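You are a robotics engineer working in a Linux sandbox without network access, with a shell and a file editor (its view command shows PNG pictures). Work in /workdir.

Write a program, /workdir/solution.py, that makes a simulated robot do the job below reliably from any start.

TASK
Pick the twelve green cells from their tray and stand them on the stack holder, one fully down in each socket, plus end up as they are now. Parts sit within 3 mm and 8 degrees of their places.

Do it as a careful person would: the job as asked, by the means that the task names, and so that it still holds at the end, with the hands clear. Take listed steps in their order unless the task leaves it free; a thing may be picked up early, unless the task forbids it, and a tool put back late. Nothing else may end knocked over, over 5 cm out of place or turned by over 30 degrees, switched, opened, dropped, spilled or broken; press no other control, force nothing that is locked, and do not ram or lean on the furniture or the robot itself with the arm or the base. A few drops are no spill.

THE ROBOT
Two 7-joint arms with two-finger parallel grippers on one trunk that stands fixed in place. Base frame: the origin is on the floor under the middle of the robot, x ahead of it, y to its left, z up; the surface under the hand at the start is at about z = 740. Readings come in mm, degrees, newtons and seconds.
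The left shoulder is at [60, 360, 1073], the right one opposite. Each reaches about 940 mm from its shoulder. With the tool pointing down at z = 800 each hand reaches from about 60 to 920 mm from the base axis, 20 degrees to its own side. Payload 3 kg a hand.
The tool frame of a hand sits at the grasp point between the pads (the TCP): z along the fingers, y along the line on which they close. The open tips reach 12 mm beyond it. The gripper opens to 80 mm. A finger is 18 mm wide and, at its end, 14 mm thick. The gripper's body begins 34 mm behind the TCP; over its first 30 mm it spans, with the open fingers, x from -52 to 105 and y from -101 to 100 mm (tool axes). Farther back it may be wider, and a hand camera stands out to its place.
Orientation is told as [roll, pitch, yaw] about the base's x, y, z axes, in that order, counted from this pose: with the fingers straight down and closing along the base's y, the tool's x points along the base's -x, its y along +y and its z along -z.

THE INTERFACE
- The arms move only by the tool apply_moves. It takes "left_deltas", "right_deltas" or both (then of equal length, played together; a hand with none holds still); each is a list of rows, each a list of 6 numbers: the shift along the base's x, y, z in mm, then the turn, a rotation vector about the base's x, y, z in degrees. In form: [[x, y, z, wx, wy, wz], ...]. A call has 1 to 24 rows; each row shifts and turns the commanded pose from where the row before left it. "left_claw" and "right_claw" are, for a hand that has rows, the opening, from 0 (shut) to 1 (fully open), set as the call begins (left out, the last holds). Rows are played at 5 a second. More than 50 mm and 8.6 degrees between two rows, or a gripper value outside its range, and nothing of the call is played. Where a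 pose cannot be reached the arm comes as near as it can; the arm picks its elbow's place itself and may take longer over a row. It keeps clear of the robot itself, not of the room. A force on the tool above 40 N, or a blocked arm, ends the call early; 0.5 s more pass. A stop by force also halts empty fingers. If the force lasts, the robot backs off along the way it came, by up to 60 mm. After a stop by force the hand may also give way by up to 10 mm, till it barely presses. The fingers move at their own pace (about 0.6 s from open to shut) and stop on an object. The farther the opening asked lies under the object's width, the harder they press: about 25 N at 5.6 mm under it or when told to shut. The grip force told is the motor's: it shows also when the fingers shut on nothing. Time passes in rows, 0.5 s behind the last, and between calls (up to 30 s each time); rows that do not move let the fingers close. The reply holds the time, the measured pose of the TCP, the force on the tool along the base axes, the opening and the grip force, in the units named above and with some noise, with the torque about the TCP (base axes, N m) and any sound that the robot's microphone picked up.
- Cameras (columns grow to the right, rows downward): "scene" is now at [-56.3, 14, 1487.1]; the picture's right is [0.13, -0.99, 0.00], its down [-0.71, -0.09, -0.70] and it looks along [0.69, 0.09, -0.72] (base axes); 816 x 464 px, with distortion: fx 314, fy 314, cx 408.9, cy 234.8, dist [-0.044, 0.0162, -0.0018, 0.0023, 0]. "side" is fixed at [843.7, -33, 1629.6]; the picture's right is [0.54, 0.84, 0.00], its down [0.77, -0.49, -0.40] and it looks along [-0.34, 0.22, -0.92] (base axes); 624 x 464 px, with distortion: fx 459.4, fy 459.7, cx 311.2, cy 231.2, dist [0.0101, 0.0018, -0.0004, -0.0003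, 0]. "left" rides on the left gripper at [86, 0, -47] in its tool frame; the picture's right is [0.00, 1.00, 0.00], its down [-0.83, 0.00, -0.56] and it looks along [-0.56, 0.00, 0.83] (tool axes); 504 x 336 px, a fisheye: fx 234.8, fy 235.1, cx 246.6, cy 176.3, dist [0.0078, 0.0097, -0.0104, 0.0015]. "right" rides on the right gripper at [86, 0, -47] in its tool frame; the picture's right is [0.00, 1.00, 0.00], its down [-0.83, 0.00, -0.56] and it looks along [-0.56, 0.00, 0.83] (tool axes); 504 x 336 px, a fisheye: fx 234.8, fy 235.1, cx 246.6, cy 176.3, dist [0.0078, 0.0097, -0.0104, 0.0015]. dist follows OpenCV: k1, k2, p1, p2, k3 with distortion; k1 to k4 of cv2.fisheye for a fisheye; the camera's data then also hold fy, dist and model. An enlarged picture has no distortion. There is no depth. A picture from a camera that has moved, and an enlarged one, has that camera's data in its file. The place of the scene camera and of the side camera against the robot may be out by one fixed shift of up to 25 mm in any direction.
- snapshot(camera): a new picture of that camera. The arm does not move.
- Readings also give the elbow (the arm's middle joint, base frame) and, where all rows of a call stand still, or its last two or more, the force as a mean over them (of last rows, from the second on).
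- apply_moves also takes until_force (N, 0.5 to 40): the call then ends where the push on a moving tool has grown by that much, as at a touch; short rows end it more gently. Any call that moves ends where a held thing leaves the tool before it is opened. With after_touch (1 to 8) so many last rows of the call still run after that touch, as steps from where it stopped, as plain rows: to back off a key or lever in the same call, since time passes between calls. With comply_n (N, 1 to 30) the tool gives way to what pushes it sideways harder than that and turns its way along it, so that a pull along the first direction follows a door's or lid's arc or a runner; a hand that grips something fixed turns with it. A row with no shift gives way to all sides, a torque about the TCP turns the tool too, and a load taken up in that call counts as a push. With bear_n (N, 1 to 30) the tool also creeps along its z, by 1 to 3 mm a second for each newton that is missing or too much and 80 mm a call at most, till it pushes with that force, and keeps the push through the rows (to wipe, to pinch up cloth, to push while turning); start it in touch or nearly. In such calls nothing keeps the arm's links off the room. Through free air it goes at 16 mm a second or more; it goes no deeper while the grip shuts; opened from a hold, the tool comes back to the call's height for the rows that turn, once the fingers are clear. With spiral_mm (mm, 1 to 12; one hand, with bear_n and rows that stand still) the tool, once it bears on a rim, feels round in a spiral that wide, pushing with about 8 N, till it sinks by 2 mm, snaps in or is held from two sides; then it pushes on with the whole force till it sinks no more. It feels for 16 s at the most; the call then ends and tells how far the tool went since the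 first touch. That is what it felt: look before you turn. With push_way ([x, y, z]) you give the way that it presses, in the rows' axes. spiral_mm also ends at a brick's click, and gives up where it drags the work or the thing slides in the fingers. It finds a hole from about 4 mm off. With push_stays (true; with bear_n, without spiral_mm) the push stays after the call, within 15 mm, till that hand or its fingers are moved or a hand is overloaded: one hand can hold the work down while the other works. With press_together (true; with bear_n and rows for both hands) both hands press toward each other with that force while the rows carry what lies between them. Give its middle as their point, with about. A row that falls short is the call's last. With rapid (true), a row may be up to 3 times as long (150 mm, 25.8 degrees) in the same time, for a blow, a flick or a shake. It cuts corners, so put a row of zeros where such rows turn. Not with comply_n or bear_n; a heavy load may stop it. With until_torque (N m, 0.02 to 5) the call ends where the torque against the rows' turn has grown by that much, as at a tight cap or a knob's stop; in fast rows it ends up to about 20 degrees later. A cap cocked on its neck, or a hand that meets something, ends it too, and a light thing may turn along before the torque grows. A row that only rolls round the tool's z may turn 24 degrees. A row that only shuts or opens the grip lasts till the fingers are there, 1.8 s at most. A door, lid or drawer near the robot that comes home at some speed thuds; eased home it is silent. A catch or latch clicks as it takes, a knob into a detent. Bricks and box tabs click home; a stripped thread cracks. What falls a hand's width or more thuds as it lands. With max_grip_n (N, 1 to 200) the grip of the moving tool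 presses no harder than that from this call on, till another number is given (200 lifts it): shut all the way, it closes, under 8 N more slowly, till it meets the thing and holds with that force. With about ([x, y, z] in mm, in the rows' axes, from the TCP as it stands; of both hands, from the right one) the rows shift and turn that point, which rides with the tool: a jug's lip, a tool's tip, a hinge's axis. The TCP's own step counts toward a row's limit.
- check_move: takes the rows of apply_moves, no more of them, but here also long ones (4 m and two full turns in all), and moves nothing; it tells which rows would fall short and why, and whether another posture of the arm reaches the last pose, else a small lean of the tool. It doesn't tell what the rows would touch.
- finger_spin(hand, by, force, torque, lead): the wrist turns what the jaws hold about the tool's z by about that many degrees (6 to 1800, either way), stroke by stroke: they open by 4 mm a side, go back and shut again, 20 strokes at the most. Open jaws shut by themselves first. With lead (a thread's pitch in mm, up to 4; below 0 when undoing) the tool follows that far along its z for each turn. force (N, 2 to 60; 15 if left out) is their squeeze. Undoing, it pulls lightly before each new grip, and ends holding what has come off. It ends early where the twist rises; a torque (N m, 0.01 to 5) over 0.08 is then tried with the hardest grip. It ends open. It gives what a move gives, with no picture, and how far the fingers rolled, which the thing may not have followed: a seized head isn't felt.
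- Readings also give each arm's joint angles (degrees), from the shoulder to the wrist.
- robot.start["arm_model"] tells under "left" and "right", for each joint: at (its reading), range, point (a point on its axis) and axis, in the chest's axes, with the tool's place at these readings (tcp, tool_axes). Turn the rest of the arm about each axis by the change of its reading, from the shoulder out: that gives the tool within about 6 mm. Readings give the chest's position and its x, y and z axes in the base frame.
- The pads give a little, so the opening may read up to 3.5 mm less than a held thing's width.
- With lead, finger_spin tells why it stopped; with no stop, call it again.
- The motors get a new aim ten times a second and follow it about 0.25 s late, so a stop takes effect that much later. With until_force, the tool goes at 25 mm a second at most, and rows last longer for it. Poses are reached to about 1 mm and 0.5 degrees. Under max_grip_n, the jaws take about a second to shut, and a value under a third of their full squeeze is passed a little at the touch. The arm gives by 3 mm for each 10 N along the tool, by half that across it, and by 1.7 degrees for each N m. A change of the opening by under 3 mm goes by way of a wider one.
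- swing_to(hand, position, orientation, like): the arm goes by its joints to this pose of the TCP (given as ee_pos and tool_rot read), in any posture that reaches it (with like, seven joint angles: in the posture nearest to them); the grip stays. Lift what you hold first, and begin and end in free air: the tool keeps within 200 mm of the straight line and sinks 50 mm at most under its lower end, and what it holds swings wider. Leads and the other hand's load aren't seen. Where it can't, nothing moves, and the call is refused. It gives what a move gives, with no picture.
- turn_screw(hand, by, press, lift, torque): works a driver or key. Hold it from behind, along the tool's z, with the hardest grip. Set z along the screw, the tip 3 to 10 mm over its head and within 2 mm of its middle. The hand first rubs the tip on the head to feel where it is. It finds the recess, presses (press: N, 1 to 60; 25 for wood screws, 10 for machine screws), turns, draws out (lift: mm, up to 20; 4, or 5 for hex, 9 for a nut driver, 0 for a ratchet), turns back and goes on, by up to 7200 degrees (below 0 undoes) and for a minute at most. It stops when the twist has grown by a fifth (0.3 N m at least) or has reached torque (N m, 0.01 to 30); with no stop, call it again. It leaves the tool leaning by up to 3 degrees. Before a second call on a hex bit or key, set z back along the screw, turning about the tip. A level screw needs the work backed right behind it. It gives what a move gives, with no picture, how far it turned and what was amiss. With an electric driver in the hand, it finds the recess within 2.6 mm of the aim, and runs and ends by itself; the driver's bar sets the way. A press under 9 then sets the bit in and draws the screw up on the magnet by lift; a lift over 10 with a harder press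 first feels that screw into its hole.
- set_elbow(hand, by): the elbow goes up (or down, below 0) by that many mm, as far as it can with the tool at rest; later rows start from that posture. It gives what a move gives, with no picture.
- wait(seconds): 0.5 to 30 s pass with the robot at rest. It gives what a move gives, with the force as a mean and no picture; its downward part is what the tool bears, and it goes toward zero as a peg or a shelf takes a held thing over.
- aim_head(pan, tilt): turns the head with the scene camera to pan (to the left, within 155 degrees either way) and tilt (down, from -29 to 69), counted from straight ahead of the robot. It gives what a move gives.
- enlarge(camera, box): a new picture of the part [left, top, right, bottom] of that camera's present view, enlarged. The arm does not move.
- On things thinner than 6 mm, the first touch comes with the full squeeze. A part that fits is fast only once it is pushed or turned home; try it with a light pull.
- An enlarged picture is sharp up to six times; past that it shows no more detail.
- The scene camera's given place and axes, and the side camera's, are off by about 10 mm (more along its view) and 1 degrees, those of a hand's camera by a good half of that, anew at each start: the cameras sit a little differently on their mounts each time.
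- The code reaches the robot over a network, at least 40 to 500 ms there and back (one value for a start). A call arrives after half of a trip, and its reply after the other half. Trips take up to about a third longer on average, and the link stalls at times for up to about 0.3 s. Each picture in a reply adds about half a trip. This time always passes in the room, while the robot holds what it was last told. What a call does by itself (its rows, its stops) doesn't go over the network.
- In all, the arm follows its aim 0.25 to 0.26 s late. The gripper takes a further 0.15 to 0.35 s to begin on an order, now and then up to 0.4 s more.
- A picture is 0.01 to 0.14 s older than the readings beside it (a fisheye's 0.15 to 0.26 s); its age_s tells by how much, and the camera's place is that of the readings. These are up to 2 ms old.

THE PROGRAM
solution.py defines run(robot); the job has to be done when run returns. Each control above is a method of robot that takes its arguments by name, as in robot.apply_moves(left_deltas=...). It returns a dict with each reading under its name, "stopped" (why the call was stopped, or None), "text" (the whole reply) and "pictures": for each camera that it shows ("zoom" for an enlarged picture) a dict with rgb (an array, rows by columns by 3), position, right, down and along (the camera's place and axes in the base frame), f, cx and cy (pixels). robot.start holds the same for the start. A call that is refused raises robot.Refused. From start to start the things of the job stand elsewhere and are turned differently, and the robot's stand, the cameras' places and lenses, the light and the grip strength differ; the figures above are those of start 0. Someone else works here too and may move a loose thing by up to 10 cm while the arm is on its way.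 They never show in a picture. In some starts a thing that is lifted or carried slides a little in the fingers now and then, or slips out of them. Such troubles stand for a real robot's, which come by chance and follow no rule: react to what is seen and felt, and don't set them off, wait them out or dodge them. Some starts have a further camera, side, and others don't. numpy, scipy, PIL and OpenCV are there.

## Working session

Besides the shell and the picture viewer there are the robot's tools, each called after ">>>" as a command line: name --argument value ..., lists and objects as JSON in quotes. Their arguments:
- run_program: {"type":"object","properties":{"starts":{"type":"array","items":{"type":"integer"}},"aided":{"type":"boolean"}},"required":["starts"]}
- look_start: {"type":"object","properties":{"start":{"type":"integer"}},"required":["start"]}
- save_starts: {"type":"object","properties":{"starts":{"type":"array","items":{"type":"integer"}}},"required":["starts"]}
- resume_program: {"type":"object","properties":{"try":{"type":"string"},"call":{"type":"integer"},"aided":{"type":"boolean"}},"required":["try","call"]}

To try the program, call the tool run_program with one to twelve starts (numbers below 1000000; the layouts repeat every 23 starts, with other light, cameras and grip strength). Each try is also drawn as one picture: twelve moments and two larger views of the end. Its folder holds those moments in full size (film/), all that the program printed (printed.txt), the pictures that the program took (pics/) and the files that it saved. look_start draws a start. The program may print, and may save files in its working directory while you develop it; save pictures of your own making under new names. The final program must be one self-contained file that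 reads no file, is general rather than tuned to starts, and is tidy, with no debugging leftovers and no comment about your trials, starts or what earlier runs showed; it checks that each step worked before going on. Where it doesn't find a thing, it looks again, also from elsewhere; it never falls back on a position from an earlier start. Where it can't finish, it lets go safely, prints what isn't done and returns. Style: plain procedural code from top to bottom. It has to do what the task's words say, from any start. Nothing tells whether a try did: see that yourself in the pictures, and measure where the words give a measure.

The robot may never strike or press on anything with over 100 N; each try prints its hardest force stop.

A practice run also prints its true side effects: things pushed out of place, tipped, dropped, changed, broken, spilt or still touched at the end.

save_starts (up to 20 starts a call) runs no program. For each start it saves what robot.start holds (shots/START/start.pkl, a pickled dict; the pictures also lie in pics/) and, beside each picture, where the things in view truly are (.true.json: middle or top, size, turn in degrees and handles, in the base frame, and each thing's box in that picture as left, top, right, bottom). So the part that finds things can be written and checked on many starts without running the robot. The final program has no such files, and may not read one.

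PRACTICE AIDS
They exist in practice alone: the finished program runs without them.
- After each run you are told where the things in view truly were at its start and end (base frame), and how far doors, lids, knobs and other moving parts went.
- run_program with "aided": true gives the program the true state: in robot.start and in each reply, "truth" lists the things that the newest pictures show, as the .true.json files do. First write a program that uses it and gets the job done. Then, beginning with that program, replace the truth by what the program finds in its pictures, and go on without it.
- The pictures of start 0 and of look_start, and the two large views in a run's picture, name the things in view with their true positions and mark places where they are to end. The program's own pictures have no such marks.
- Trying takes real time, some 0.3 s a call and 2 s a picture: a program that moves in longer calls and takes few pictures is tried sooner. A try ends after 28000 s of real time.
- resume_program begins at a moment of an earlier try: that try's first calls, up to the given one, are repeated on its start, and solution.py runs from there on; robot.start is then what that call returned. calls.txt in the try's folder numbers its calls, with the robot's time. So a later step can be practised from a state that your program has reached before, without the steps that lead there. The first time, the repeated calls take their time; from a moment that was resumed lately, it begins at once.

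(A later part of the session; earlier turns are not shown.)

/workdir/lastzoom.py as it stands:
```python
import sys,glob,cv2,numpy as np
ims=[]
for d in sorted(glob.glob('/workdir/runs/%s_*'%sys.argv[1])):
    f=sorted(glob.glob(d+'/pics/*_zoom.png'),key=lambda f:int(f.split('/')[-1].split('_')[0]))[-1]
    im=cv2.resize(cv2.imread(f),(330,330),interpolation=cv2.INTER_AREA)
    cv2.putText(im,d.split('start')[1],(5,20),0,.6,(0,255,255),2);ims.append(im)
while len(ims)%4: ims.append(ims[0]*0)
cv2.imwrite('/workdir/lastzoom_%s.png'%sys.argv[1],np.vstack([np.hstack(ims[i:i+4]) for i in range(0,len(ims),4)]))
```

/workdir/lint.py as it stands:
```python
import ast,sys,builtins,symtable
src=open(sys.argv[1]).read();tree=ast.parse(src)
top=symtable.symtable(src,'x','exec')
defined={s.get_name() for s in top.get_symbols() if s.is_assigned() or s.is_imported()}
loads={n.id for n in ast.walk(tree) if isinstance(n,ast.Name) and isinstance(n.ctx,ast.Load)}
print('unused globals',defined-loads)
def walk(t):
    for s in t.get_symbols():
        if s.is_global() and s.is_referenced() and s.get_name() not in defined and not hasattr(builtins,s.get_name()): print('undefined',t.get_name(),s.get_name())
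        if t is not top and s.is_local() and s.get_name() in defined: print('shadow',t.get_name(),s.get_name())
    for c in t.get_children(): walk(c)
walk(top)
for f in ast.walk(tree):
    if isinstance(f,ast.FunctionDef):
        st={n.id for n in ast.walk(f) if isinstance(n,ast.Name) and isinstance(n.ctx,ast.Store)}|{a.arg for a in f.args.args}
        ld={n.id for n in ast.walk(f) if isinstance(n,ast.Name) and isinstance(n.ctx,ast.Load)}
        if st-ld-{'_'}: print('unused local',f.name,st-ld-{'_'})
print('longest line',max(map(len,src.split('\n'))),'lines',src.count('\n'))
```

View /workdir/lastzoom_024.png

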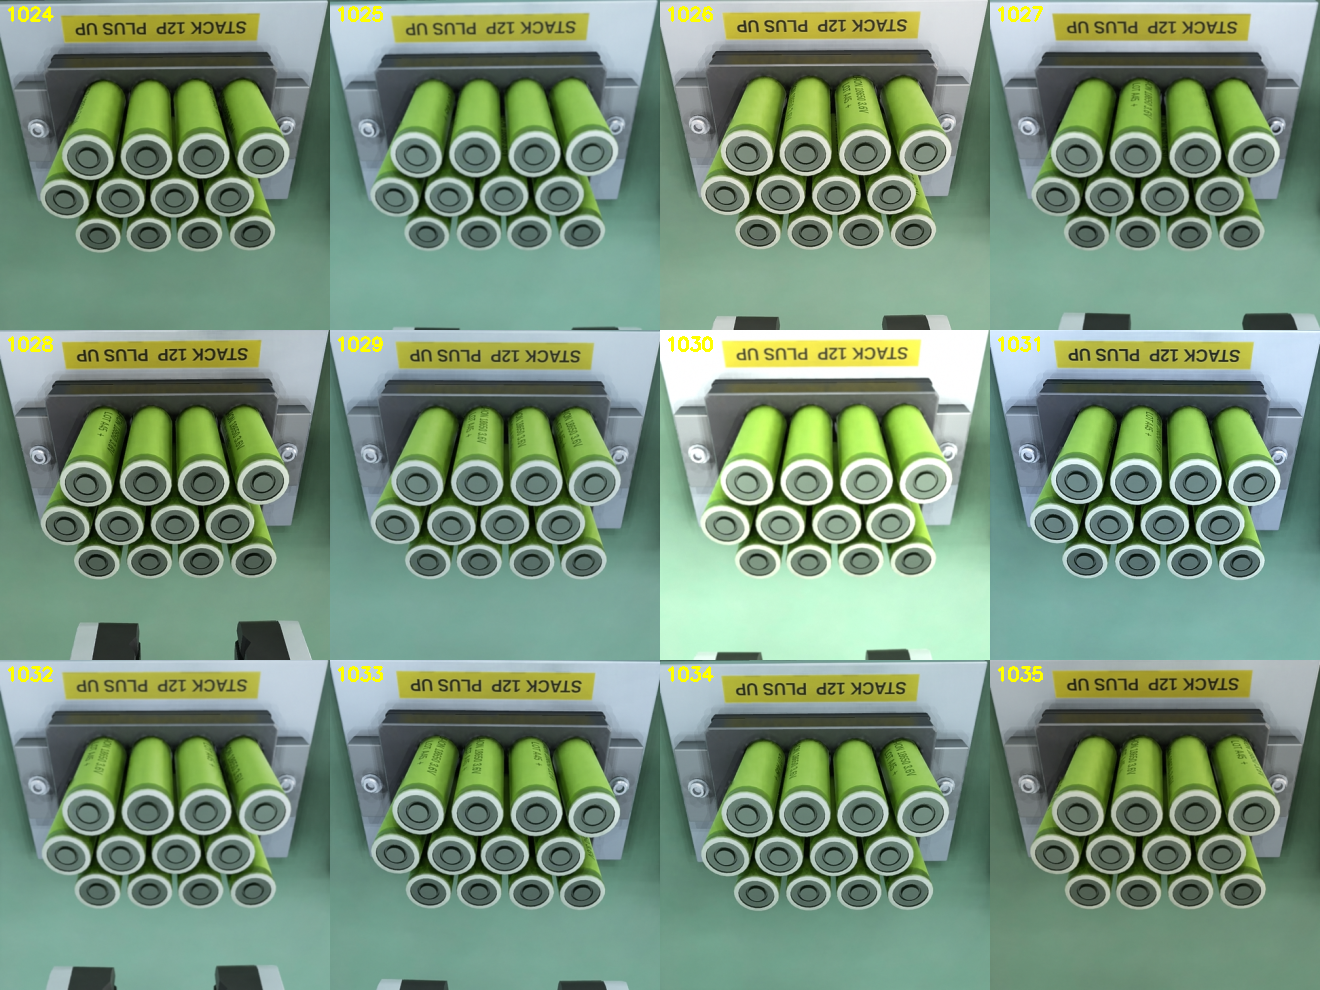

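View /workdir/runs/024_start1028/film.png

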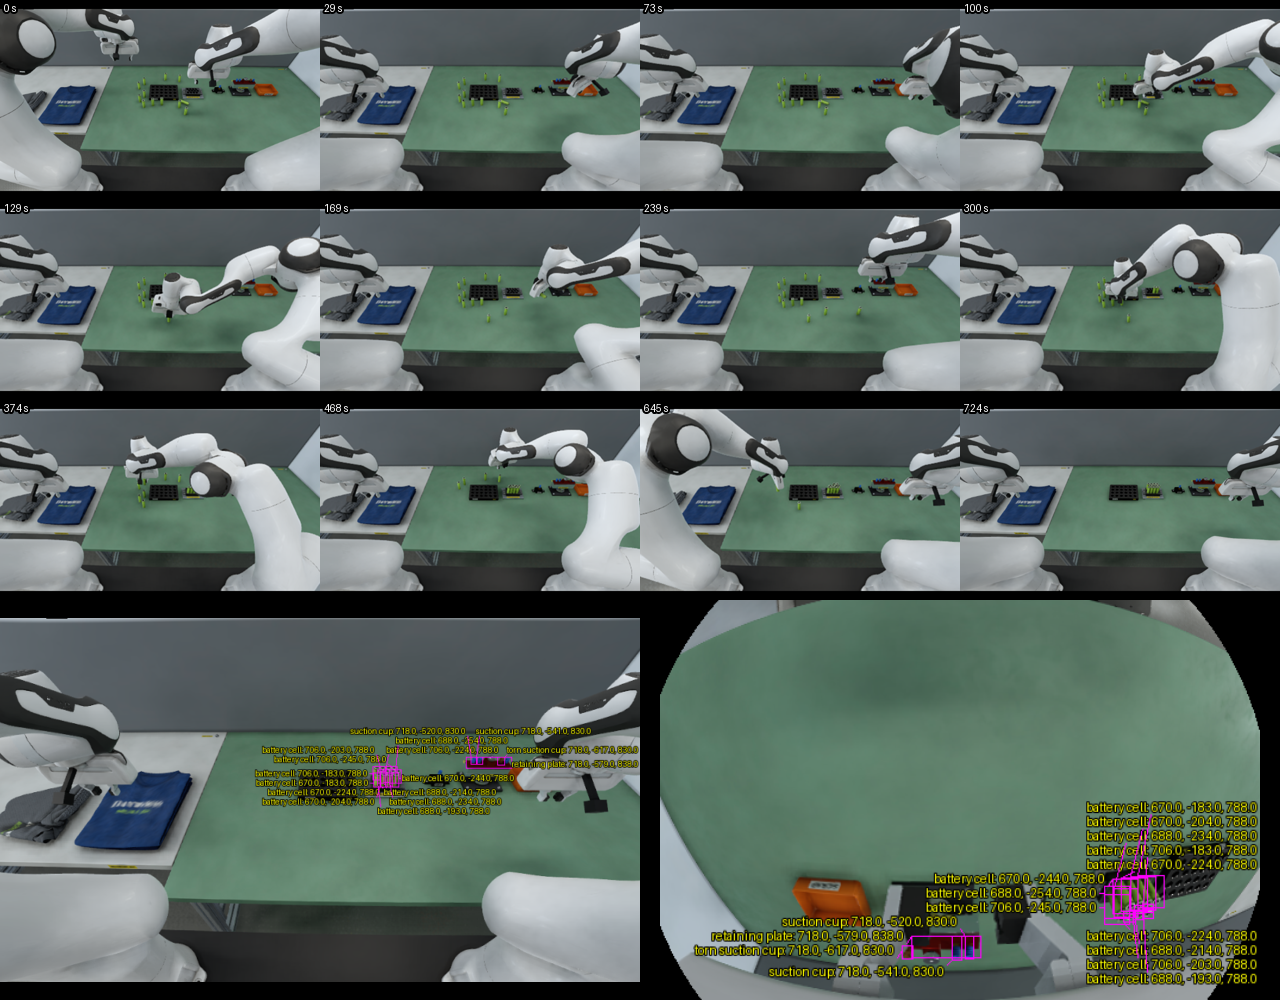

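>>> run_program --starts '[20417,51883,77346,130921,248650,333109,407772,519238,640015,758394,866527,981263]' --aided false

```text
start 20417: the program ran to its end; ended at 688 s after 424 calls; force stops 0; side effects: none; picture: runs/025_start20417/film.png
truly, at the start (base frame, mm): battery cell middle [827.0, -133.0, 772.0], turned 22.0 degrees; battery cell middle [847.0, -23.0, 772.0], turned -38.0 degrees; battery cell middle [496.0, -148.0, 772.0], turned 52.0 degrees; battery cell middle [555.0, 124.0, 772.0], turned -102.0 degrees; battery cell middle [593.0, -152.0, 749.0], turned 151.0 degrees; battery cell middle [788.0, 141.0, 772.0], turned 126.0 degrees; battery cell middle [738.0, 177.0, 772.0], turned 18.0 degrees; battery cell middle [649.0, 129.0, 772.0], turned 154.0 degrees; battery cell middle [578.0, 4.0, 772.0], turned -124.0 degrees; battery cell middle [604.0, 156.0, 772.0], turned -63.0 degrees; battery cell middle [556.0, -113.0, 772.0], turned -32.0 degrees; battery cell middle [571.0, 64.0, 772.0], turned 150.0 degrees; suction cup middle [718.0, -419.0, 770.0], turned -90.0 degrees; suction cup middle [718.0, -520.0, 830.0], turned -90.0 degrees; suction cup middle [718.0, -541.0, 830.0], turned -90.0 degrees; cell tray middle [688.0, -9.0, 752.0], turned -90.0 degrees
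truly, at the end (base frame, mm): battery cell middle [706.0, -244.0, 788.0], turned -154.0 degrees; battery cell middle [706.0, -224.0, 788.0], turned -85.0 degrees; battery cell middle [670.0, -244.0, 788.0], turned 57.0 degrees; battery cell middle [688.0, -214.0, 788.0], turned -107.0 degrees; battery cell middle [670.0, -224.0, 788.0], turned -23.0 degrees; battery cell middle [706.0, -203.0, 788.0], turned 154.0 degrees; battery cell middle [706.0, -182.0, 788.0], turned -36.0 degrees; battery cell middle [688.0, -234.0, 788.0], turned 155.0 degrees; battery cell middle [670.0, -203.0, 788.0], turned -119.0 degrees; battery cell middle [688.0, -193.0, 788.0], turned -67.0 degrees; battery cell middle [670.0, -183.0, 788.0], turned -19.0 degrees; battery cell middle [688.0, -255.0, 788.0], turned 150.0 degrees; retaining plate middle [718.0, -579.0, 838.0], turned -90.0 degrees; suction cup middle [718.0, -541.0, 830.0], turned -90.0 degrees; suction cup middle [718.0, -520.0, 830.0], turned -90.0 degrees; torn suction cup middle [718.0, -617.0, 830.0], turned -90.0 degrees
Done.

start 51883: the program ran to its end; ended at 544 s after 354 calls; force stops 0; side effects: none; picture: runs/025_start51883/film.png
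truly, at the start (base frame, mm): battery cell middle [793.0, -102.0, 772.0], turned -119.0 degrees; battery cell middle [558.0, -12.0, 772.0], turned -22.0 degrees; battery cell middle [696.0, 295.0, 772.0], turned 146.0 degrees; battery cell middle [847.0, 219.0, 772.0], turned -3.0 degrees; battery cell middle [467.0, 219.0, 772.0], turned 63.0 degrees; battery cell middle [811.0, 158.0, 772.0], turned 178.0 degrees; battery cell middle [553.0, 237.0, 772.0], turned 55.0 degrees; battery cell middle [882.0, 146.0, 772.0], turned 101.0 degrees; battery cell middle [500.0, 152.0, 772.0], turned -25.0 degrees; battery cell middle [562.0, 92.0, 772.0], turned -76.0 degrees; battery cell middle [830.0, 104.0, 772.0], turned -72.0 degrees; battery cell middle [689.0, 25.0, 772.0], turned -134.0 degrees; suction cup middle [718.0, -370.0, 830.0], turned -90.0 degrees; suction cup middle [718.0, -391.0, 830.0], turned -90.0 degrees; suction cup middle [718.0, -269.0, 770.0], turned -90.0 degrees; retaining plate middle [718.0, -429.0, 838.0], turned -90.0 degrees
truly, at the end (base frame, mm): battery cell middle [670.0, -74.0, 788.0], turned -118.0 degrees; battery cell middle [670.0, -33.0, 788.0], turned -25.0 degrees; battery cell middle [706.0, -33.0, 788.0], turned 97.0 degrees; battery cell middle [688.0, -105.0, 788.0], turned -176.0 degrees; battery cell middle [706.0, -53.0, 788.0], turned 59.0 degrees; battery cell middle [670.0, -53.0, 788.0], turned -163.0 degrees; battery cell middle [706.0, -74.0, 788.0], turned 54.0 degrees; battery cell middle [688.0, -84.0, 788.0], turned 133.0 degrees; battery cell middle [706.0, -94.0, 788.0], turned -24.0 degrees; battery cell middle [688.0, -43.0, 788.0], turned -79.0 degrees; battery cell middle [688.0, -64.0,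 788.0], turned -89.0 degrees; battery cell middle [670.0, -94.0, 788.0], turned -134.0 degrees; suction cup middle [718.0, -487.0, 830.0], turned -90.0 degrees; torn suction cup middle [718.0, -467.0, 830.0], turned -90.0 degrees; retaining plate middle [718.0, -429.0, 838.0], turned -90.0 degrees; suction cup middle [718.0, -391.0, 830.0], turned -90.0 degrees
Done.

start 77346: the program ran to its end; ended at 527 s after 333 calls; force stops 0; side effects: none; picture: runs/025_start77346/film.png
truly, at the start (base frame, mm): battery cell middle [885.0, -128.0, 772.0], turned -123.0 degrees; battery cell middle [453.0, -20.0, 772.0], turned -94.0 degrees; battery cell middle [565.0, 78.0, 772.0], turned 69.0 degrees; battery cell middle [771.0, 151.0, 772.0], turned 57.0 degrees; battery cell middle [542.0, -166.0, 772.0], turned 161.0 degrees; battery cell middle [553.0, -205.0, 772.0], turned 3.0 degrees; battery cell middle [543.0, 131.0, 772.0], turned 88.0 degrees; battery cell middle [597.0, 140.0, 772.0], turned -82.0 degrees; battery cell middle [736.0, 72.0, 776.0], turned -153.0 degrees; battery cell middle [606.0, -184.0, 772.0], turned 93.0 degrees; battery cell middle [808.0, -84.0, 772.0], turned -169.0 degrees; battery cell middle [781.0, -130.0, 772.0], turned -174.0 degrees; cell tray middle [688.0, -9.0, 752.0], turned -90.0 degrees; suction cup middle [718.0, -419.0, 770.0], turned -90.0 degrees; suction cup middle [718.0, -520.0, 830.0], turned -90.0 degrees; suction cup middle [718.0, -541.0, 830.0], turned -90.0 degrees
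truly, at the end (base frame, mm): battery cell middle [706.0, -183.0, 788.0], turned -118.0 degrees; battery cell middle [688.0, -214.0, 788.0], turned -95.0 degrees; battery cell middle [688.0, -193.0, 788.0], turned 68.0 degrees; battery cell middle [688.0, -255.0, 788.0], turned 76.0 degrees; battery cell middle [670.0, -183.0, 788.0], turned 159.0 degrees; battery cell middle [670.0, -203.0, 788.0], turned 45.0 degrees; battery cell middle [706.0, -224.0, 788.0], turned 92.0 degrees; battery cell middle [706.0, -245.0, 788.0], turned -85.0 degrees; battery cell middle [688.0, -234.0, 788.0], turned -118.0 degrees; battery cell middle [670.0, -244.0, 788.0], turned 96.0 degrees; battery cell middle [706.0, -204.0, 788.0], turned 11.0 degrees; battery cell middle [670.0, -224.0, 788.0], turned -172.0 degrees; retaining plate middle [718.0, -579.0, 838.0], turned -90.0 degrees; suction cup middle [718.0, -541.0, 830.0], turned -90.0 degrees; suction cup middle [718.0, -520.0, 830.0], turned -90.0 degrees; torn suction cup middle [718.0, -617.0, 830.0], turned -90.0 degrees
Done.

start 130921: the program ran to its end; ended at 844 s after 495 calls; force stops 0; side effects: none; picture: runs/025_start130921/film.png
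truly, at the start (base frame, mm): battery cell middle [467.0, 45.0, 772.0], turned -42.0 degrees; battery cell middle [580.0, -32.0, 772.0], turned 119.0 degrees; battery cell middle [445.0, 91.0, 772.0], turned 164.0 degrees; battery cell middle [552.0, 119.0, 772.0], turned -118.0 degrees; battery cell middle [872.0, 61.0, 772.0], turned 82.0 degrees; battery cell middle [797.0, -2.0, 772.0], turned 135.0 degrees; battery cell middle [573.0, 231.0, 772.0], turned -44.0 degrees; battery cell middle [625.0, -31.0, 772.0], turned 65.0 degrees; battery cell middle [587.0, -70.0, 772.0], turned 83.0 degrees; battery cell middle [767.0, 278.0, 772.0], turned -133.0 degrees; battery cell middle [549.0, 190.0, 772.0], turned 177.0 degrees; battery cell middle [823.0, -95.0, 772.0], turned 108.0 degrees; suction cup middle [718.0, -319.0, 770.0], turned -90.0 degrees; cell tray middle [688.0, 91.0, 752.0], turned -90.0 degrees; suction cup middle [718.0, -420.0, 830.0], turned -90.0 degrees; suction cup middle [718.0, -441.0, 830.0], turned -90.0 degrees
truly, at the end (base frame, mm): battery cell middle [688.0, -113.0, 788.0], turned -31.0 degrees; battery cell middle [670.0, -83.0, 788.0], turned 117.0 degrees; battery cell middle [688.0, -93.0, 788.0], turned -128.0 degrees; battery cell middle [688.0, -134.0, 788.0], turned -123.0 degrees; battery cell middle [670.0, -104.0, 788.0], turned 124.0 degrees; battery cell middle [706.0, -83.0, 788.0], turned -80.0 degrees; battery cell middle [706.0, -124.0, 788.0], turned -41.0 degrees; battery cell middle [670.0, -144.0, 788.0], turned 60.0 degrees; battery cell middle [670.0, -124.0, 788.0], turned 130.0 degrees; battery cell middle [688.0, -155.0, 788.0], turned -120.0 degrees; battery cell middle [706.0, -144.0, 788.0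], turned 158.0 degrees; battery cell middle [706.0, -103.0, 788.0], turned -105.0 degrees; suction cup middle [718.0, -537.0, 830.0], turned -90.0 degrees; torn suction cup middle [718.0, -517.0, 830.0], turned -90.0 degrees; retaining plate middle [718.0, -479.0, 838.0], turned -90.0 degrees; suction cup middle [718.0, -441.0, 830.0], turned -90.0 degrees
A cell slipped out of the fingers.
Done.

start 248650: the program ran to its end; ended at 795 s after 476 calls; force stops 0; side effects: none; picture: runs/025_start248650/film.png
truly, at the start (base frame, mm): battery cell middle [885.0, -128.0, 772.0], turned -123.0 degrees; battery cell middle [453.0, -20.0, 772.0], turned -94.0 degrees; battery cell middle [565.0, 78.0, 772.0], turned 69.0 degrees; battery cell middle [771.0, 151.0, 772.0], turned 57.0 degrees; battery cell middle [542.0, -166.0, 772.0], turned 161.0 degrees; battery cell middle [553.0, -205.0, 772.0], turned 3.0 degrees; battery cell middle [543.0, 131.0, 772.0], turned 88.0 degrees; battery cell middle [597.0, 140.0, 772.0], turned -82.0 degrees; battery cell middle [736.0, 72.0, 776.0], turned -153.0 degrees; battery cell middle [606.0, -184.0, 772.0], turned 93.0 degrees; battery cell middle [808.0, -84.0, 772.0], turned -169.0 degrees; battery cell middle [781.0, -130.0, 772.0], turned -174.0 degrees; suction cup middle [718.0, -419.0, 770.0], turned -90.0 degrees; suction cup middle [718.0, -520.0, 830.0], turned -90.0 degrees; suction cup middle [718.0, -541.0, 830.0], turned -90.0 degrees; retaining plate middle [718.0, -579.0, 838.0], turned -90.0 degrees
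truly, at the end (base frame, mm): battery cell middle [706.0, -183.0, 788.0], turned -119.0 degrees; battery cell middle [688.0, -214.0, 788.0], turned -96.0 degrees; battery cell middle [688.0, -193.0, 788.0], turned 67.0 degrees; battery cell middle [688.0, -255.0, 788.0], turned 75.0 degrees; battery cell middle [670.0, -183.0, 788.0], turned 158.0 degrees; battery cell middle [670.0, -204.0, 788.0], turned 43.0 degrees; battery cell middle [706.0, -244.0, 788.0], turned 92.0 degrees; battery cell middle [706.0, -224.0, 788.0], turned 56.0 degrees; battery cell middle [688.0, -234.0, 788.0], turned -119.0 degrees; battery cell middle [670.0, -245.0, 788.0], turned 95.0 degrees; battery cell middle [706.0, -203.0, 788.0], turned 10.0 degrees; battery cell middle [670.0, -224.0, 788.0], turned 178.0 degrees; retaining plate middle [718.0, -579.0, 838.0], turned -90.0 degrees; suction cup middle [718.0, -541.0, 830.0], turned -90.0 degrees; suction cup middle [718.0, -520.0, 830.0], turned -90.0 degrees; torn suction cup middle [718.0, -617.0, 830.0], turned -90.0 degrees
A cell slipped out of the fingers.
A cell slipped out of the fingers.
A cell slipped out of the fingers.
Done.

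start 333109: the program ran to its end; ended at 631 s after 391 calls; force stops 0; side effects: none; picture: runs/025_start333109/film.png
truly, at the start (base frame, mm): battery cell middle [514.0, 320.0, 772.0], turned -100.0 degrees; battery cell middle [863.0, 185.0, 772.0], turned -160.0 degrees; battery cell middle [719.0, 307.0, 772.0], turned -44.0 degrees; battery cell middle [722.0, 342.0, 772.0], turned 77.0 degrees; battery cell middle [536.0, 129.0, 772.0], turned 111.0 degrees; battery cell middle [449.0, 160.0, 772.0], turned -19.0 degrees; battery cell middle [789.0, 40.0, 772.0], turned -140.0 degrees; battery cell middle [431.0, 105.0, 772.0], turned -47.0 degrees; battery cell middle [550.0, -13.0, 772.0], turned 119.0 degrees; battery cell middle [919.0, 150.0, 772.0], turned 111.0 degrees; battery cell middle [498.0, 209.0, 772.0], turned -67.0 degrees; battery cell middle [597.0, 38.0, 772.0], turned -97.0 degrees
truly, at the end (base frame, mm): battery cell middle [706.0, 17.0, 788.0], turned 70.0 degrees; battery cell middle [670.0, -4.0, 788.0], turned 37.0 degrees; battery cell middle [706.0, -4.0, 788.0], turned -50.0 degrees; battery cell middle [688.0, -14.0, 788.0], turned 37.0 degrees; battery cell middle [688.0, -35.0, 788.0], turned 123.0 degrees; battery cell middle [706.0, -24.0, 788.0], turned -23.0 degrees; battery cell middle [670.0, 17.0, 788.0], turned 77.0 degrees; battery cell middle [688.0, 6.0, 788.0], turned -49.0 degrees; battery cell middle [670.0, -24.0, 788.0], turned 113.0 degrees; battery cell middle [688.0, -54.0, 788.0], turned 171.0 degrees; battery cell middle [706.0, -45.0, 788.0], turned -69.0 degrees; battery cell middle [670.0, -44.0, 788.0], turned -92.0 degrees; suction cup middle [718.0, -437.0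, 830.0], turned -90.0 degrees; torn suction cup middle [718.0, -417.0, 830.0], turned -90.0 degrees; retaining plate middle [718.0, -379.0, 838.0], turned -90.0 degrees; scrap tray middle [718.0, -569.0, 757.0], turned -90.0 degrees
Done.

start 407772: the program ran to its end; ended at 728 s after 411 calls; force stops 0; side effects: none; picture: runs/025_start407772/film.png
truly, at the start (base frame, mm): battery cell middle [467.0, 45.0, 772.0], turned -42.0 degrees; battery cell middle [580.0, -32.0, 772.0], turned 119.0 degrees; battery cell middle [445.0, 91.0, 772.0], turned 164.0 degrees; battery cell middle [552.0, 119.0, 772.0], turned -118.0 degrees; battery cell middle [872.0, 60.0, 772.0], turned 82.0 degrees; battery cell middle [797.0, -3.0, 772.0], turned 135.0 degrees; battery cell middle [573.0, 231.0, 772.0], turned -44.0 degrees; battery cell middle [625.0, -31.0, 772.0], turned 65.0 degrees; battery cell middle [587.0, -70.0, 772.0], turned 83.0 degrees; battery cell middle [767.0, 278.0, 772.0], turned -133.0 degrees; battery cell middle [549.0, 190.0, 772.0], turned 177.0 degrees; battery cell middle [823.0, -95.0, 772.0], turned 108.0 degrees; suction cup middle [718.0, -319.0, 770.0], turned -90.0 degrees; suction cup middle [718.0, -420.0, 830.0], turned -90.0 degrees; suction cup middle [718.0, -441.0, 830.0], turned -90.0 degrees; cell tray middle [688.0, 91.0, 752.0], turned -90.0 degrees
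truly, at the end (base frame, mm): battery cell middle [688.0, -114.0, 788.0], turned -27.0 degrees; battery cell middle [670.0, -83.0, 788.0], turned 117.0 degrees; battery cell middle [688.0, -93.0, 788.0], turned 166.0 degrees; battery cell middle [688.0, -134.0, 788.0], turned -122.0 degrees; battery cell middle [670.0, -103.0, 788.0], turned 126.0 degrees; battery cell middle [706.0, -103.0, 788.0], turned -84.0 degrees; battery cell middle [706.0, -124.0, 788.0], turned -44.0 degrees; battery cell middle [670.0, -145.0, 788.0], turned 64.0 degrees; battery cell middle [670.0, -124.0, 788.0], turned 134.0 degrees; battery cell middle [688.0, -155.0, 788.0], turned -114.0 degrees; battery cell middle [706.0, -144.0, 788.0], turned 158.0 degrees; battery cell middle [706.0, -83.0, 788.0], turned 133.0 degrees; suction cup middle [718.0, -537.0, 830.0], turned -90.0 degrees; torn suction cup middle [718.0, -517.0, 830.0], turned -90.0 degrees; retaining plate middle [718.0, -479.0, 838.0], turned -90.0 degrees; suction cup middle [718.0, -441.0, 830.0], turned -90.0 degrees
A cell slipped out of the fingers.
Done.

start 519238: the program ran to its end; ended at 618 s after 359 calls; force stops 0; side effects: none; picture: runs/025_start519238/film.png
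truly, at the start (base frame, mm): battery cell middle [894.0, -201.0, 772.0], turned -173.0 degrees; battery cell middle [595.0, -122.0, 772.0], turned -24.0 degrees; battery cell middle [556.0, 30.0, 772.0], turned -63.0 degrees; battery cell middle [614.0, -200.0, 772.0], turned 168.0 degrees; battery cell middle [678.0, 182.0, 772.0], turned -122.0 degrees; battery cell middle [892.0, -40.0, 772.0], turned 145.0 degrees; battery cell middle [827.0, -154.0, 772.0], turned 122.0 degrees; battery cell middle [636.0, -160.0, 772.0], turned 27.0 degrees; battery cell middle [667.0, 130.0, 772.0], turned 71.0 degrees; battery cell middle [645.0, 12.0, 772.0], turned -9.0 degrees; battery cell middle [610.0, 141.0, 772.0], turned -33.0 degrees; battery cell middle [541.0, 99.0, 772.0], turned 104.0 degrees; cell tray middle [738.0, -9.0, 752.0], turned -90.0 degrees; suction cup middle [768.0, -419.0, 770.0], turned -90.0 degrees; suction cup middle [768.0, -520.0, 830.0], turned -90.0 degrees; suction cup middle [768.0, -541.0, 830.0], turned -90.0 degrees
truly, at the end (base frame, mm): battery cell middle [756.0, -204.0, 788.0], turned 169.0 degrees; battery cell middle [720.0, -203.0, 788.0], turned -25.0 degrees; battery cell middle [738.0, -255.0, 788.0], turned -63.0 degrees; battery cell middle [720.0, -224.0, 788.0], turned 172.0 degrees; battery cell middle [756.0, -244.0, 788.0], turned -123.0 degrees; battery cell middle [756.0, -183.0, 788.0], turned 136.0 degrees; battery cell middle [756.0, -224.0, 788.0], turned -28.0 degrees; battery cell middle [720.0, -245.0, 788.0], turned 6.0 degrees; battery cell middle [738.0, -235.0, 788.0], turned 81.0 degrees; battery cell middle [720.0, -183.0, 788.0], turned -10.0 degrees; battery cell middle [738.0, -193.0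, 788.0], turned -37.0 degrees; battery cell middle [738.0, -214.0, 788.0], turned 102.0 degrees; retaining plate middle [768.0, -579.0, 838.0], turned -90.0 degrees; suction cup middle [768.0, -541.0, 830.0], turned -90.0 degrees; suction cup middle [768.0, -520.0, 830.0], turned -90.0 degrees; torn suction cup middle [768.0, -617.0, 830.0], turned -90.0 degrees
A cell slipped out of the fingers.
Done.

start 640015: the program ran to its end; ended at 685 s after 403 calls; force stops 0; side effects: none; picture: runs/025_start640015/film.png
truly, at the start (base frame, mm): battery cell middle [684.0, 297.0, 772.0], turned 125.0 degrees; battery cell middle [606.0, 197.0, 772.0], turned -124.0 degrees; battery cell middle [506.0, 28.0, 772.0], turned 145.0 degrees; battery cell middle [798.0, 147.0, 772.0], turned 173.0 degrees; battery cell middle [470.0, 146.0, 772.0], turned 13.0 degrees; battery cell middle [841.0, 103.0, 772.0], turned -89.0 degrees; battery cell middle [798.0, -58.0, 772.0], turned -6.0 degrees; battery cell middle [608.0, 316.0, 772.0], turned 28.0 degrees; battery cell middle [852.0, 309.0, 772.0], turned -130.0 degrees; battery cell middle [567.0, -3.0, 772.0], turned -118.0 degrees; battery cell middle [563.0, 300.0, 772.0], turned 38.0 degrees; battery cell middle [544.0, 86.0, 772.0], turned 138.0 degrees; suction cup middle [718.0, -269.0, 770.0], turned -90.0 degrees; suction cup middle [718.0, -370.0, 830.0], turned -90.0 degrees; suction cup middle [718.0, -391.0, 830.0], turned -90.0 degrees; retaining plate middle [718.0, -429.0, 838.0], turned -90.0 degrees
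truly, at the end (base frame, mm): battery cell middle [706.0, -94.0, 788.0], turned 115.0 degrees; battery cell middle [688.0, -64.0, 788.0], turned -119.0 degrees; battery cell middle [670.0, -53.0, 788.0], turned 144.0 degrees; battery cell middle [688.0, -84.0, 788.0], turned 169.0 degrees; battery cell middle [688.0, -43.0, 788.0], turned 12.0 degrees; battery cell middle [670.0, -74.0, 788.0], turned 91.0 degrees; battery cell middle [706.0, -33.0, 788.0], turned 134.0 degrees; battery cell middle [706.0, -74.0, 788.0], turned -32.0 degrees; battery cell middle [688.0, -104.0, 788.0], turned -156.0 degrees; battery cell middle [670.0, -94.0, 788.0], turned -113.0 degrees; battery cell middle [706.0, -54.0, 788.0], turned 36.0 degrees; battery cell middle [670.0, -33.0, 788.0], turned 136.0 degrees; suction cup middle [718.0, -487.0, 830.0], turned -90.0 degrees; torn suction cup middle [718.0, -467.0, 830.0], turned -90.0 degrees; retaining plate middle [718.0, -429.0, 838.0], turned -90.0 degrees; suction cup middle [718.0, -391.0, 830.0], turned -90.0 degrees
Done.

start 758394: the program ran to its end; ended at 496 s after 313 calls; force stops 0; side effects: none; picture: runs/025_start758394/film.png
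truly, at the start (base frame, mm): battery cell middle [539.0, 31.0, 772.0], turned 142.0 degrees; battery cell middle [505.0, -26.0, 772.0], turned 106.0 degrees; battery cell middle [830.0, 0.0, 772.0], turned 117.0 degrees; battery cell middle [816.0, -173.0, 772.0], turned 25.0 degrees; battery cell middle [515.0, -101.0, 772.0], turned 163.0 degrees; battery cell middle [582.0, -217.0, 772.0], turned -157.0 degrees; battery cell middle [501.0, -192.0, 772.0], turned 130.0 degrees; battery cell middle [603.0, 93.0, 772.0], turned -138.0 degrees; battery cell middle [875.0, -187.0, 772.0], turned -75.0 degrees; battery cell middle [704.0, -75.0, 776.0], turned -27.0 degrees; battery cell middle [665.0, 113.0, 772.0], turned -88.0 degrees; battery cell middle [580.0, -152.0, 772.0], turned 84.0 degrees; suction cup middle [718.0, -469.0, 770.0], turned -90.0 degrees; suction cup middle [718.0, -570.0, 830.0], turned -90.0 degrees; suction cup middle [718.0, -591.0, 830.0], turned -90.0 degrees; retaining plate middle [718.0, -629.0, 838.0], turned -90.0 degrees
truly, at the end (base frame, mm): battery cell middle [688.0, -243.0, 788.0], turned 142.0 degrees; battery cell middle [688.0, -263.0, 788.0], turned 109.0 degrees; battery cell middle [706.0, -253.0, 788.0], turned 118.0 degrees; battery cell middle [670.0, -253.0, 788.0], turned 22.0 degrees; battery cell middle [688.0, -284.0, 788.0], turned 168.0 degrees; battery cell middle [670.0, -294.0, 788.0], turned -153.0 degrees; battery cell middle [688.0, -304.0, 788.0], turned 129.0 degrees; battery cell middle [706.0, -294.0, 788.0], turned -138.0 degrees; battery cell middle [706.0, -233.0, 788.0], turned -111.0 degrees; battery cell middle [670.0, -233.0, 788.0], turned -31.0 degrees; battery cell middle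 [706.0, -274.0, 788.0], turned -84.0 degrees; battery cell middle [670.0, -274.0, 788.0], turned 82.0 degrees; suction cup middle [718.0, -570.0, 830.0], turned -90.0 degrees; suction cup middle [718.0, -591.0, 830.0], turned -90.0 degrees; retaining plate middle [718.0, -629.0, 838.0], turned -90.0 degrees; torn suction cup middle [718.0, -667.0, 830.0], turned -90.0 degrees
Done.

start 866527: the program ran to its end; ended at 482 s after 315 calls; force stops 0; side effects: none; picture: runs/025_start866527/film.png
truly, at the start (base frame, mm): battery cell middle [460.0, -42.0, 772.0], turned -96.0 degrees; battery cell middle [506.0, -19.0, 772.0], turned 4.0 degrees; battery cell middle [500.0, 155.0, 772.0], turned 111.0 degrees; battery cell middle [809.0, -159.0, 772.0], turned -47.0 degrees; battery cell middle [525.0, 27.0, 772.0], turned 63.0 degrees; battery cell middle [792.0, 172.0, 772.0], turned 19.0 degrees; battery cell middle [497.0, -102.0, 772.0], turned 129.0 degrees; battery cell middle [673.0, 121.0, 776.0], turned 165.0 degrees; battery cell middle [800.0, 97.0, 772.0], turned 126.0 degrees; battery cell middle [541.0, -114.0, 772.0], turned 13.0 degrees; battery cell middle [798.0, -81.0, 772.0], turned 95.0 degrees; battery cell middle [486.0, 85.0, 772.0], turned -150.0 degrees; suction cup middle [718.0, -470.0, 830.0], turned -90.0 degrees; suction cup middle [718.0, -369.0, 770.0], turned -90.0 degrees; suction cup middle [718.0, -491.0, 830.0], turned -90.0 degrees; cell tray middle [688.0, 41.0, 752.0], turned -90.0 degrees
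truly, at the end (base frame, mm): battery cell middle [688.0, -184.0, 788.0], turned -94.0 degrees; battery cell middle [670.0, -133.0, 788.0], turned -12.0 degrees; battery cell middle [706.0, -174.0, 788.0], turned 111.0 degrees; battery cell middle [670.0, -195.0, 788.0], turned -51.0 degrees; battery cell middle [688.0, -205.0, 788.0], turned 63.0 degrees; battery cell middle [706.0, -153.0, 788.0], turned 18.0 degrees; battery cell middle [670.0, -153.0, 788.0], turned 128.0 degrees; battery cell middle [688.0, -164.0, 788.0], turned 166.0 degrees; battery cell middle [688.0, -143.0, 788.0], turned 120.0 degrees; battery cell middle [670.0, -174.0, 788.0], turned 15.0 degrees; battery cell middle [706.0, -133.0, 788.0], turned 95.0 degrees; battery cell middle [706.0, -194.0, 788.0], turned -152.0 degrees; retaining plate middle [718.0, -529.0, 838.0], turned -90.0 degrees; torn suction cup middle [718.0, -567.0, 830.0], turned -90.0 degrees; suction cup middle [718.0, -491.0, 830.0], turned -90.0 degrees; suction cup middle [718.0, -587.0, 830.0], turned -90.0 degrees
A cell slipped out of the fingers.
Done.

start 981263: the program ran to its end; ended at 630 s after 364 calls; force stops 0; side effects: none; picture: runs/025_start981263/film.png
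truly, at the start (base frame, mm): battery cell middle [457.0, 56.0, 772.0], turned 153.0 degrees; battery cell middle [518.0, -150.0, 772.0], turned 110.0 degrees; battery cell middle [597.0, -135.0, 772.0], turned -64.0 degrees; battery cell middle [573.0, 284.0, 772.0], turned -47.0 degrees; battery cell middle [517.0, -64.0, 772.0], turned -17.0 degrees; battery cell middle [886.0, -27.0, 772.0], turned 83.0 degrees; battery cell middle [539.0, 120.0, 772.0], turned 72.0 degrees; battery cell middle [724.0, 233.0, 772.0], turned -163.0 degrees; battery cell middle [770.0, 37.0, 772.0], turned 131.0 degrees; battery cell middle [480.0, -21.0, 772.0], turned -172.0 degrees; battery cell middle [566.0, 49.0, 772.0], turned 7.0 degrees; battery cell middle [514.0, 71.0, 772.0], turned 97.0 degrees; suction cup middle [718.0, -319.0, 770.0], turned -90.0 degrees; suction cup middle [718.0, -420.0, 830.0], turned -90.0 degrees; suction cup middle [718.0, -441.0, 830.0], turned -90.0 degrees; retaining plate middle [718.0, -479.0, 838.0], turned -90.0 degrees
truly, at the end (base frame, mm): battery cell middle [706.0, -145.0, 788.0], turned 157.0 degrees; battery cell middle [670.0, -104.0, 788.0], turned 103.0 degrees; battery cell middle [670.0, -144.0, 788.0], turned -62.0 degrees; battery cell middle [706.0, -103.0, 788.0], turned -56.0 degrees; battery cell middle [670.0, -83.0, 788.0], turned -19.0 degrees; battery cell middle [706.0, -83.0, 788.0], turned 90.0 degrees; battery cell middle [688.0, -93.0, 788.0], turned 68.0 degrees; battery cell middle [706.0, -124.0, 788.0], turned -130.0 degrees; battery cell middle [670.0, -124.0, 788.0], turned 154.0 degrees; battery cell middle [688.0, -134.0, 788.0], turned -171.0 degrees; battery cell middle [688.0, -154.0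, 788.0], turned 8.0 degrees; battery cell middle [688.0, -113.0, 788.0], turned 95.0 degrees; suction cup middle [718.0, -537.0, 830.0], turned -90.0 degrees; torn suction cup middle [718.0, -517.0, 830.0], turned -90.0 degrees; retaining plate middle [718.0, -479.0, 838.0], turned -90.0 degrees; suction cup middle [718.0, -441.0, 830.0], turned -90.0 degrees
Done.
```

```bash
cd /workdir && python3 lastzoom.py 025; grep -c slipped runs/024_*/printed.txt runs/025_*/printed.txt | awk -F: '$2>0{n++;s+=$2}END{print s" slips in "n" of "NR" tries"}'; cmp solution.py runs/025_start981263/solution.py && cmp solution.py runs/024_start1024/solution.py && echo same; python3 lint.py solution.py | tail -1; grep -c -i -E "truth|pickle|# DEV| open\(" solution.py
```

```text
17 slips in 10 of 24 tries
same
longest line 110 lines 1338
0
```

View /workdir/lastzoom_025.png

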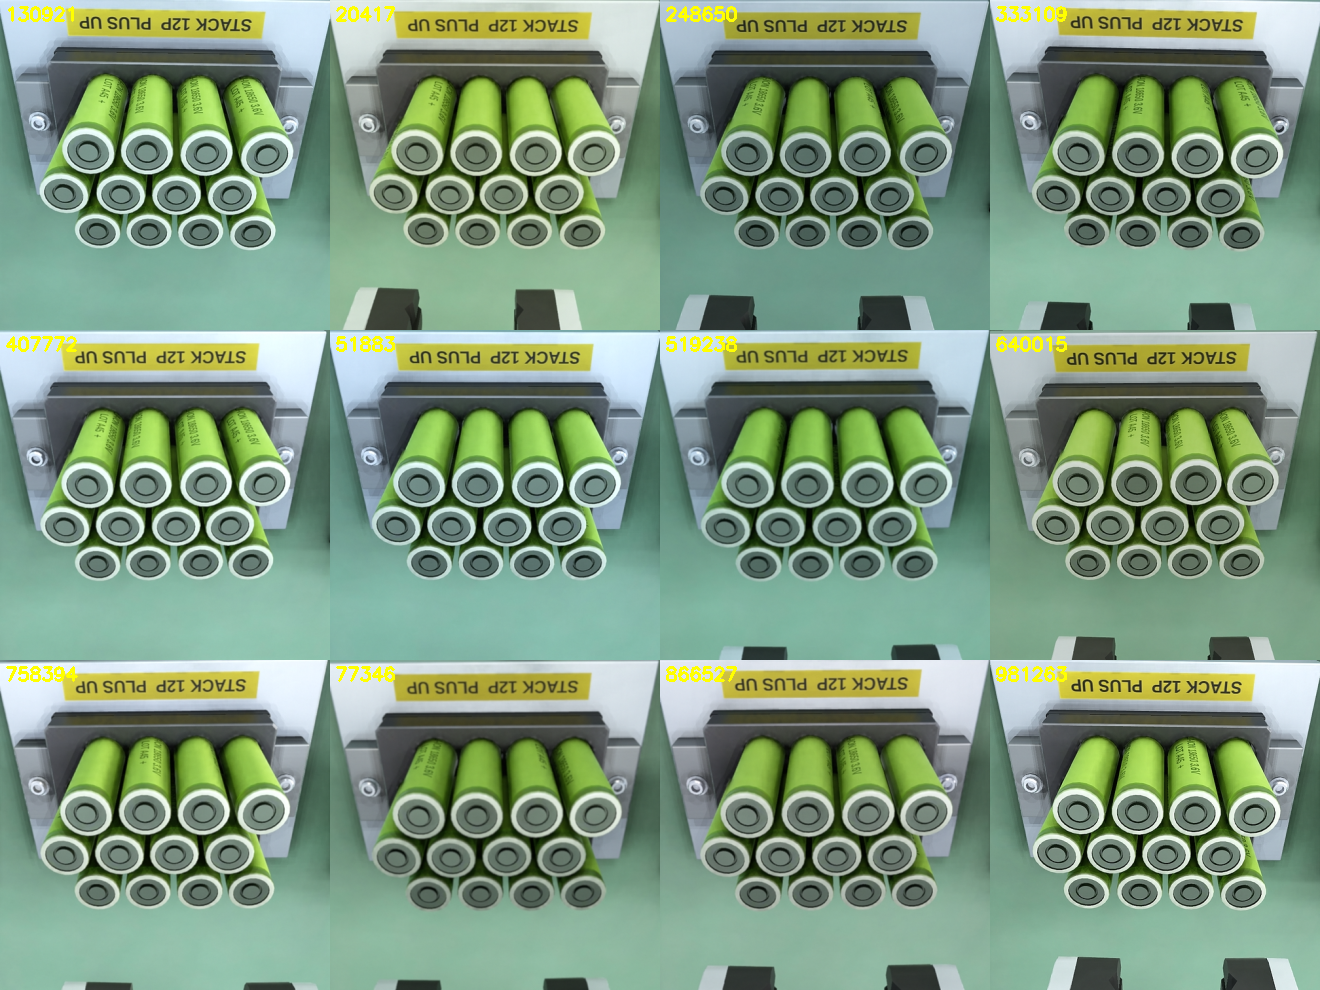

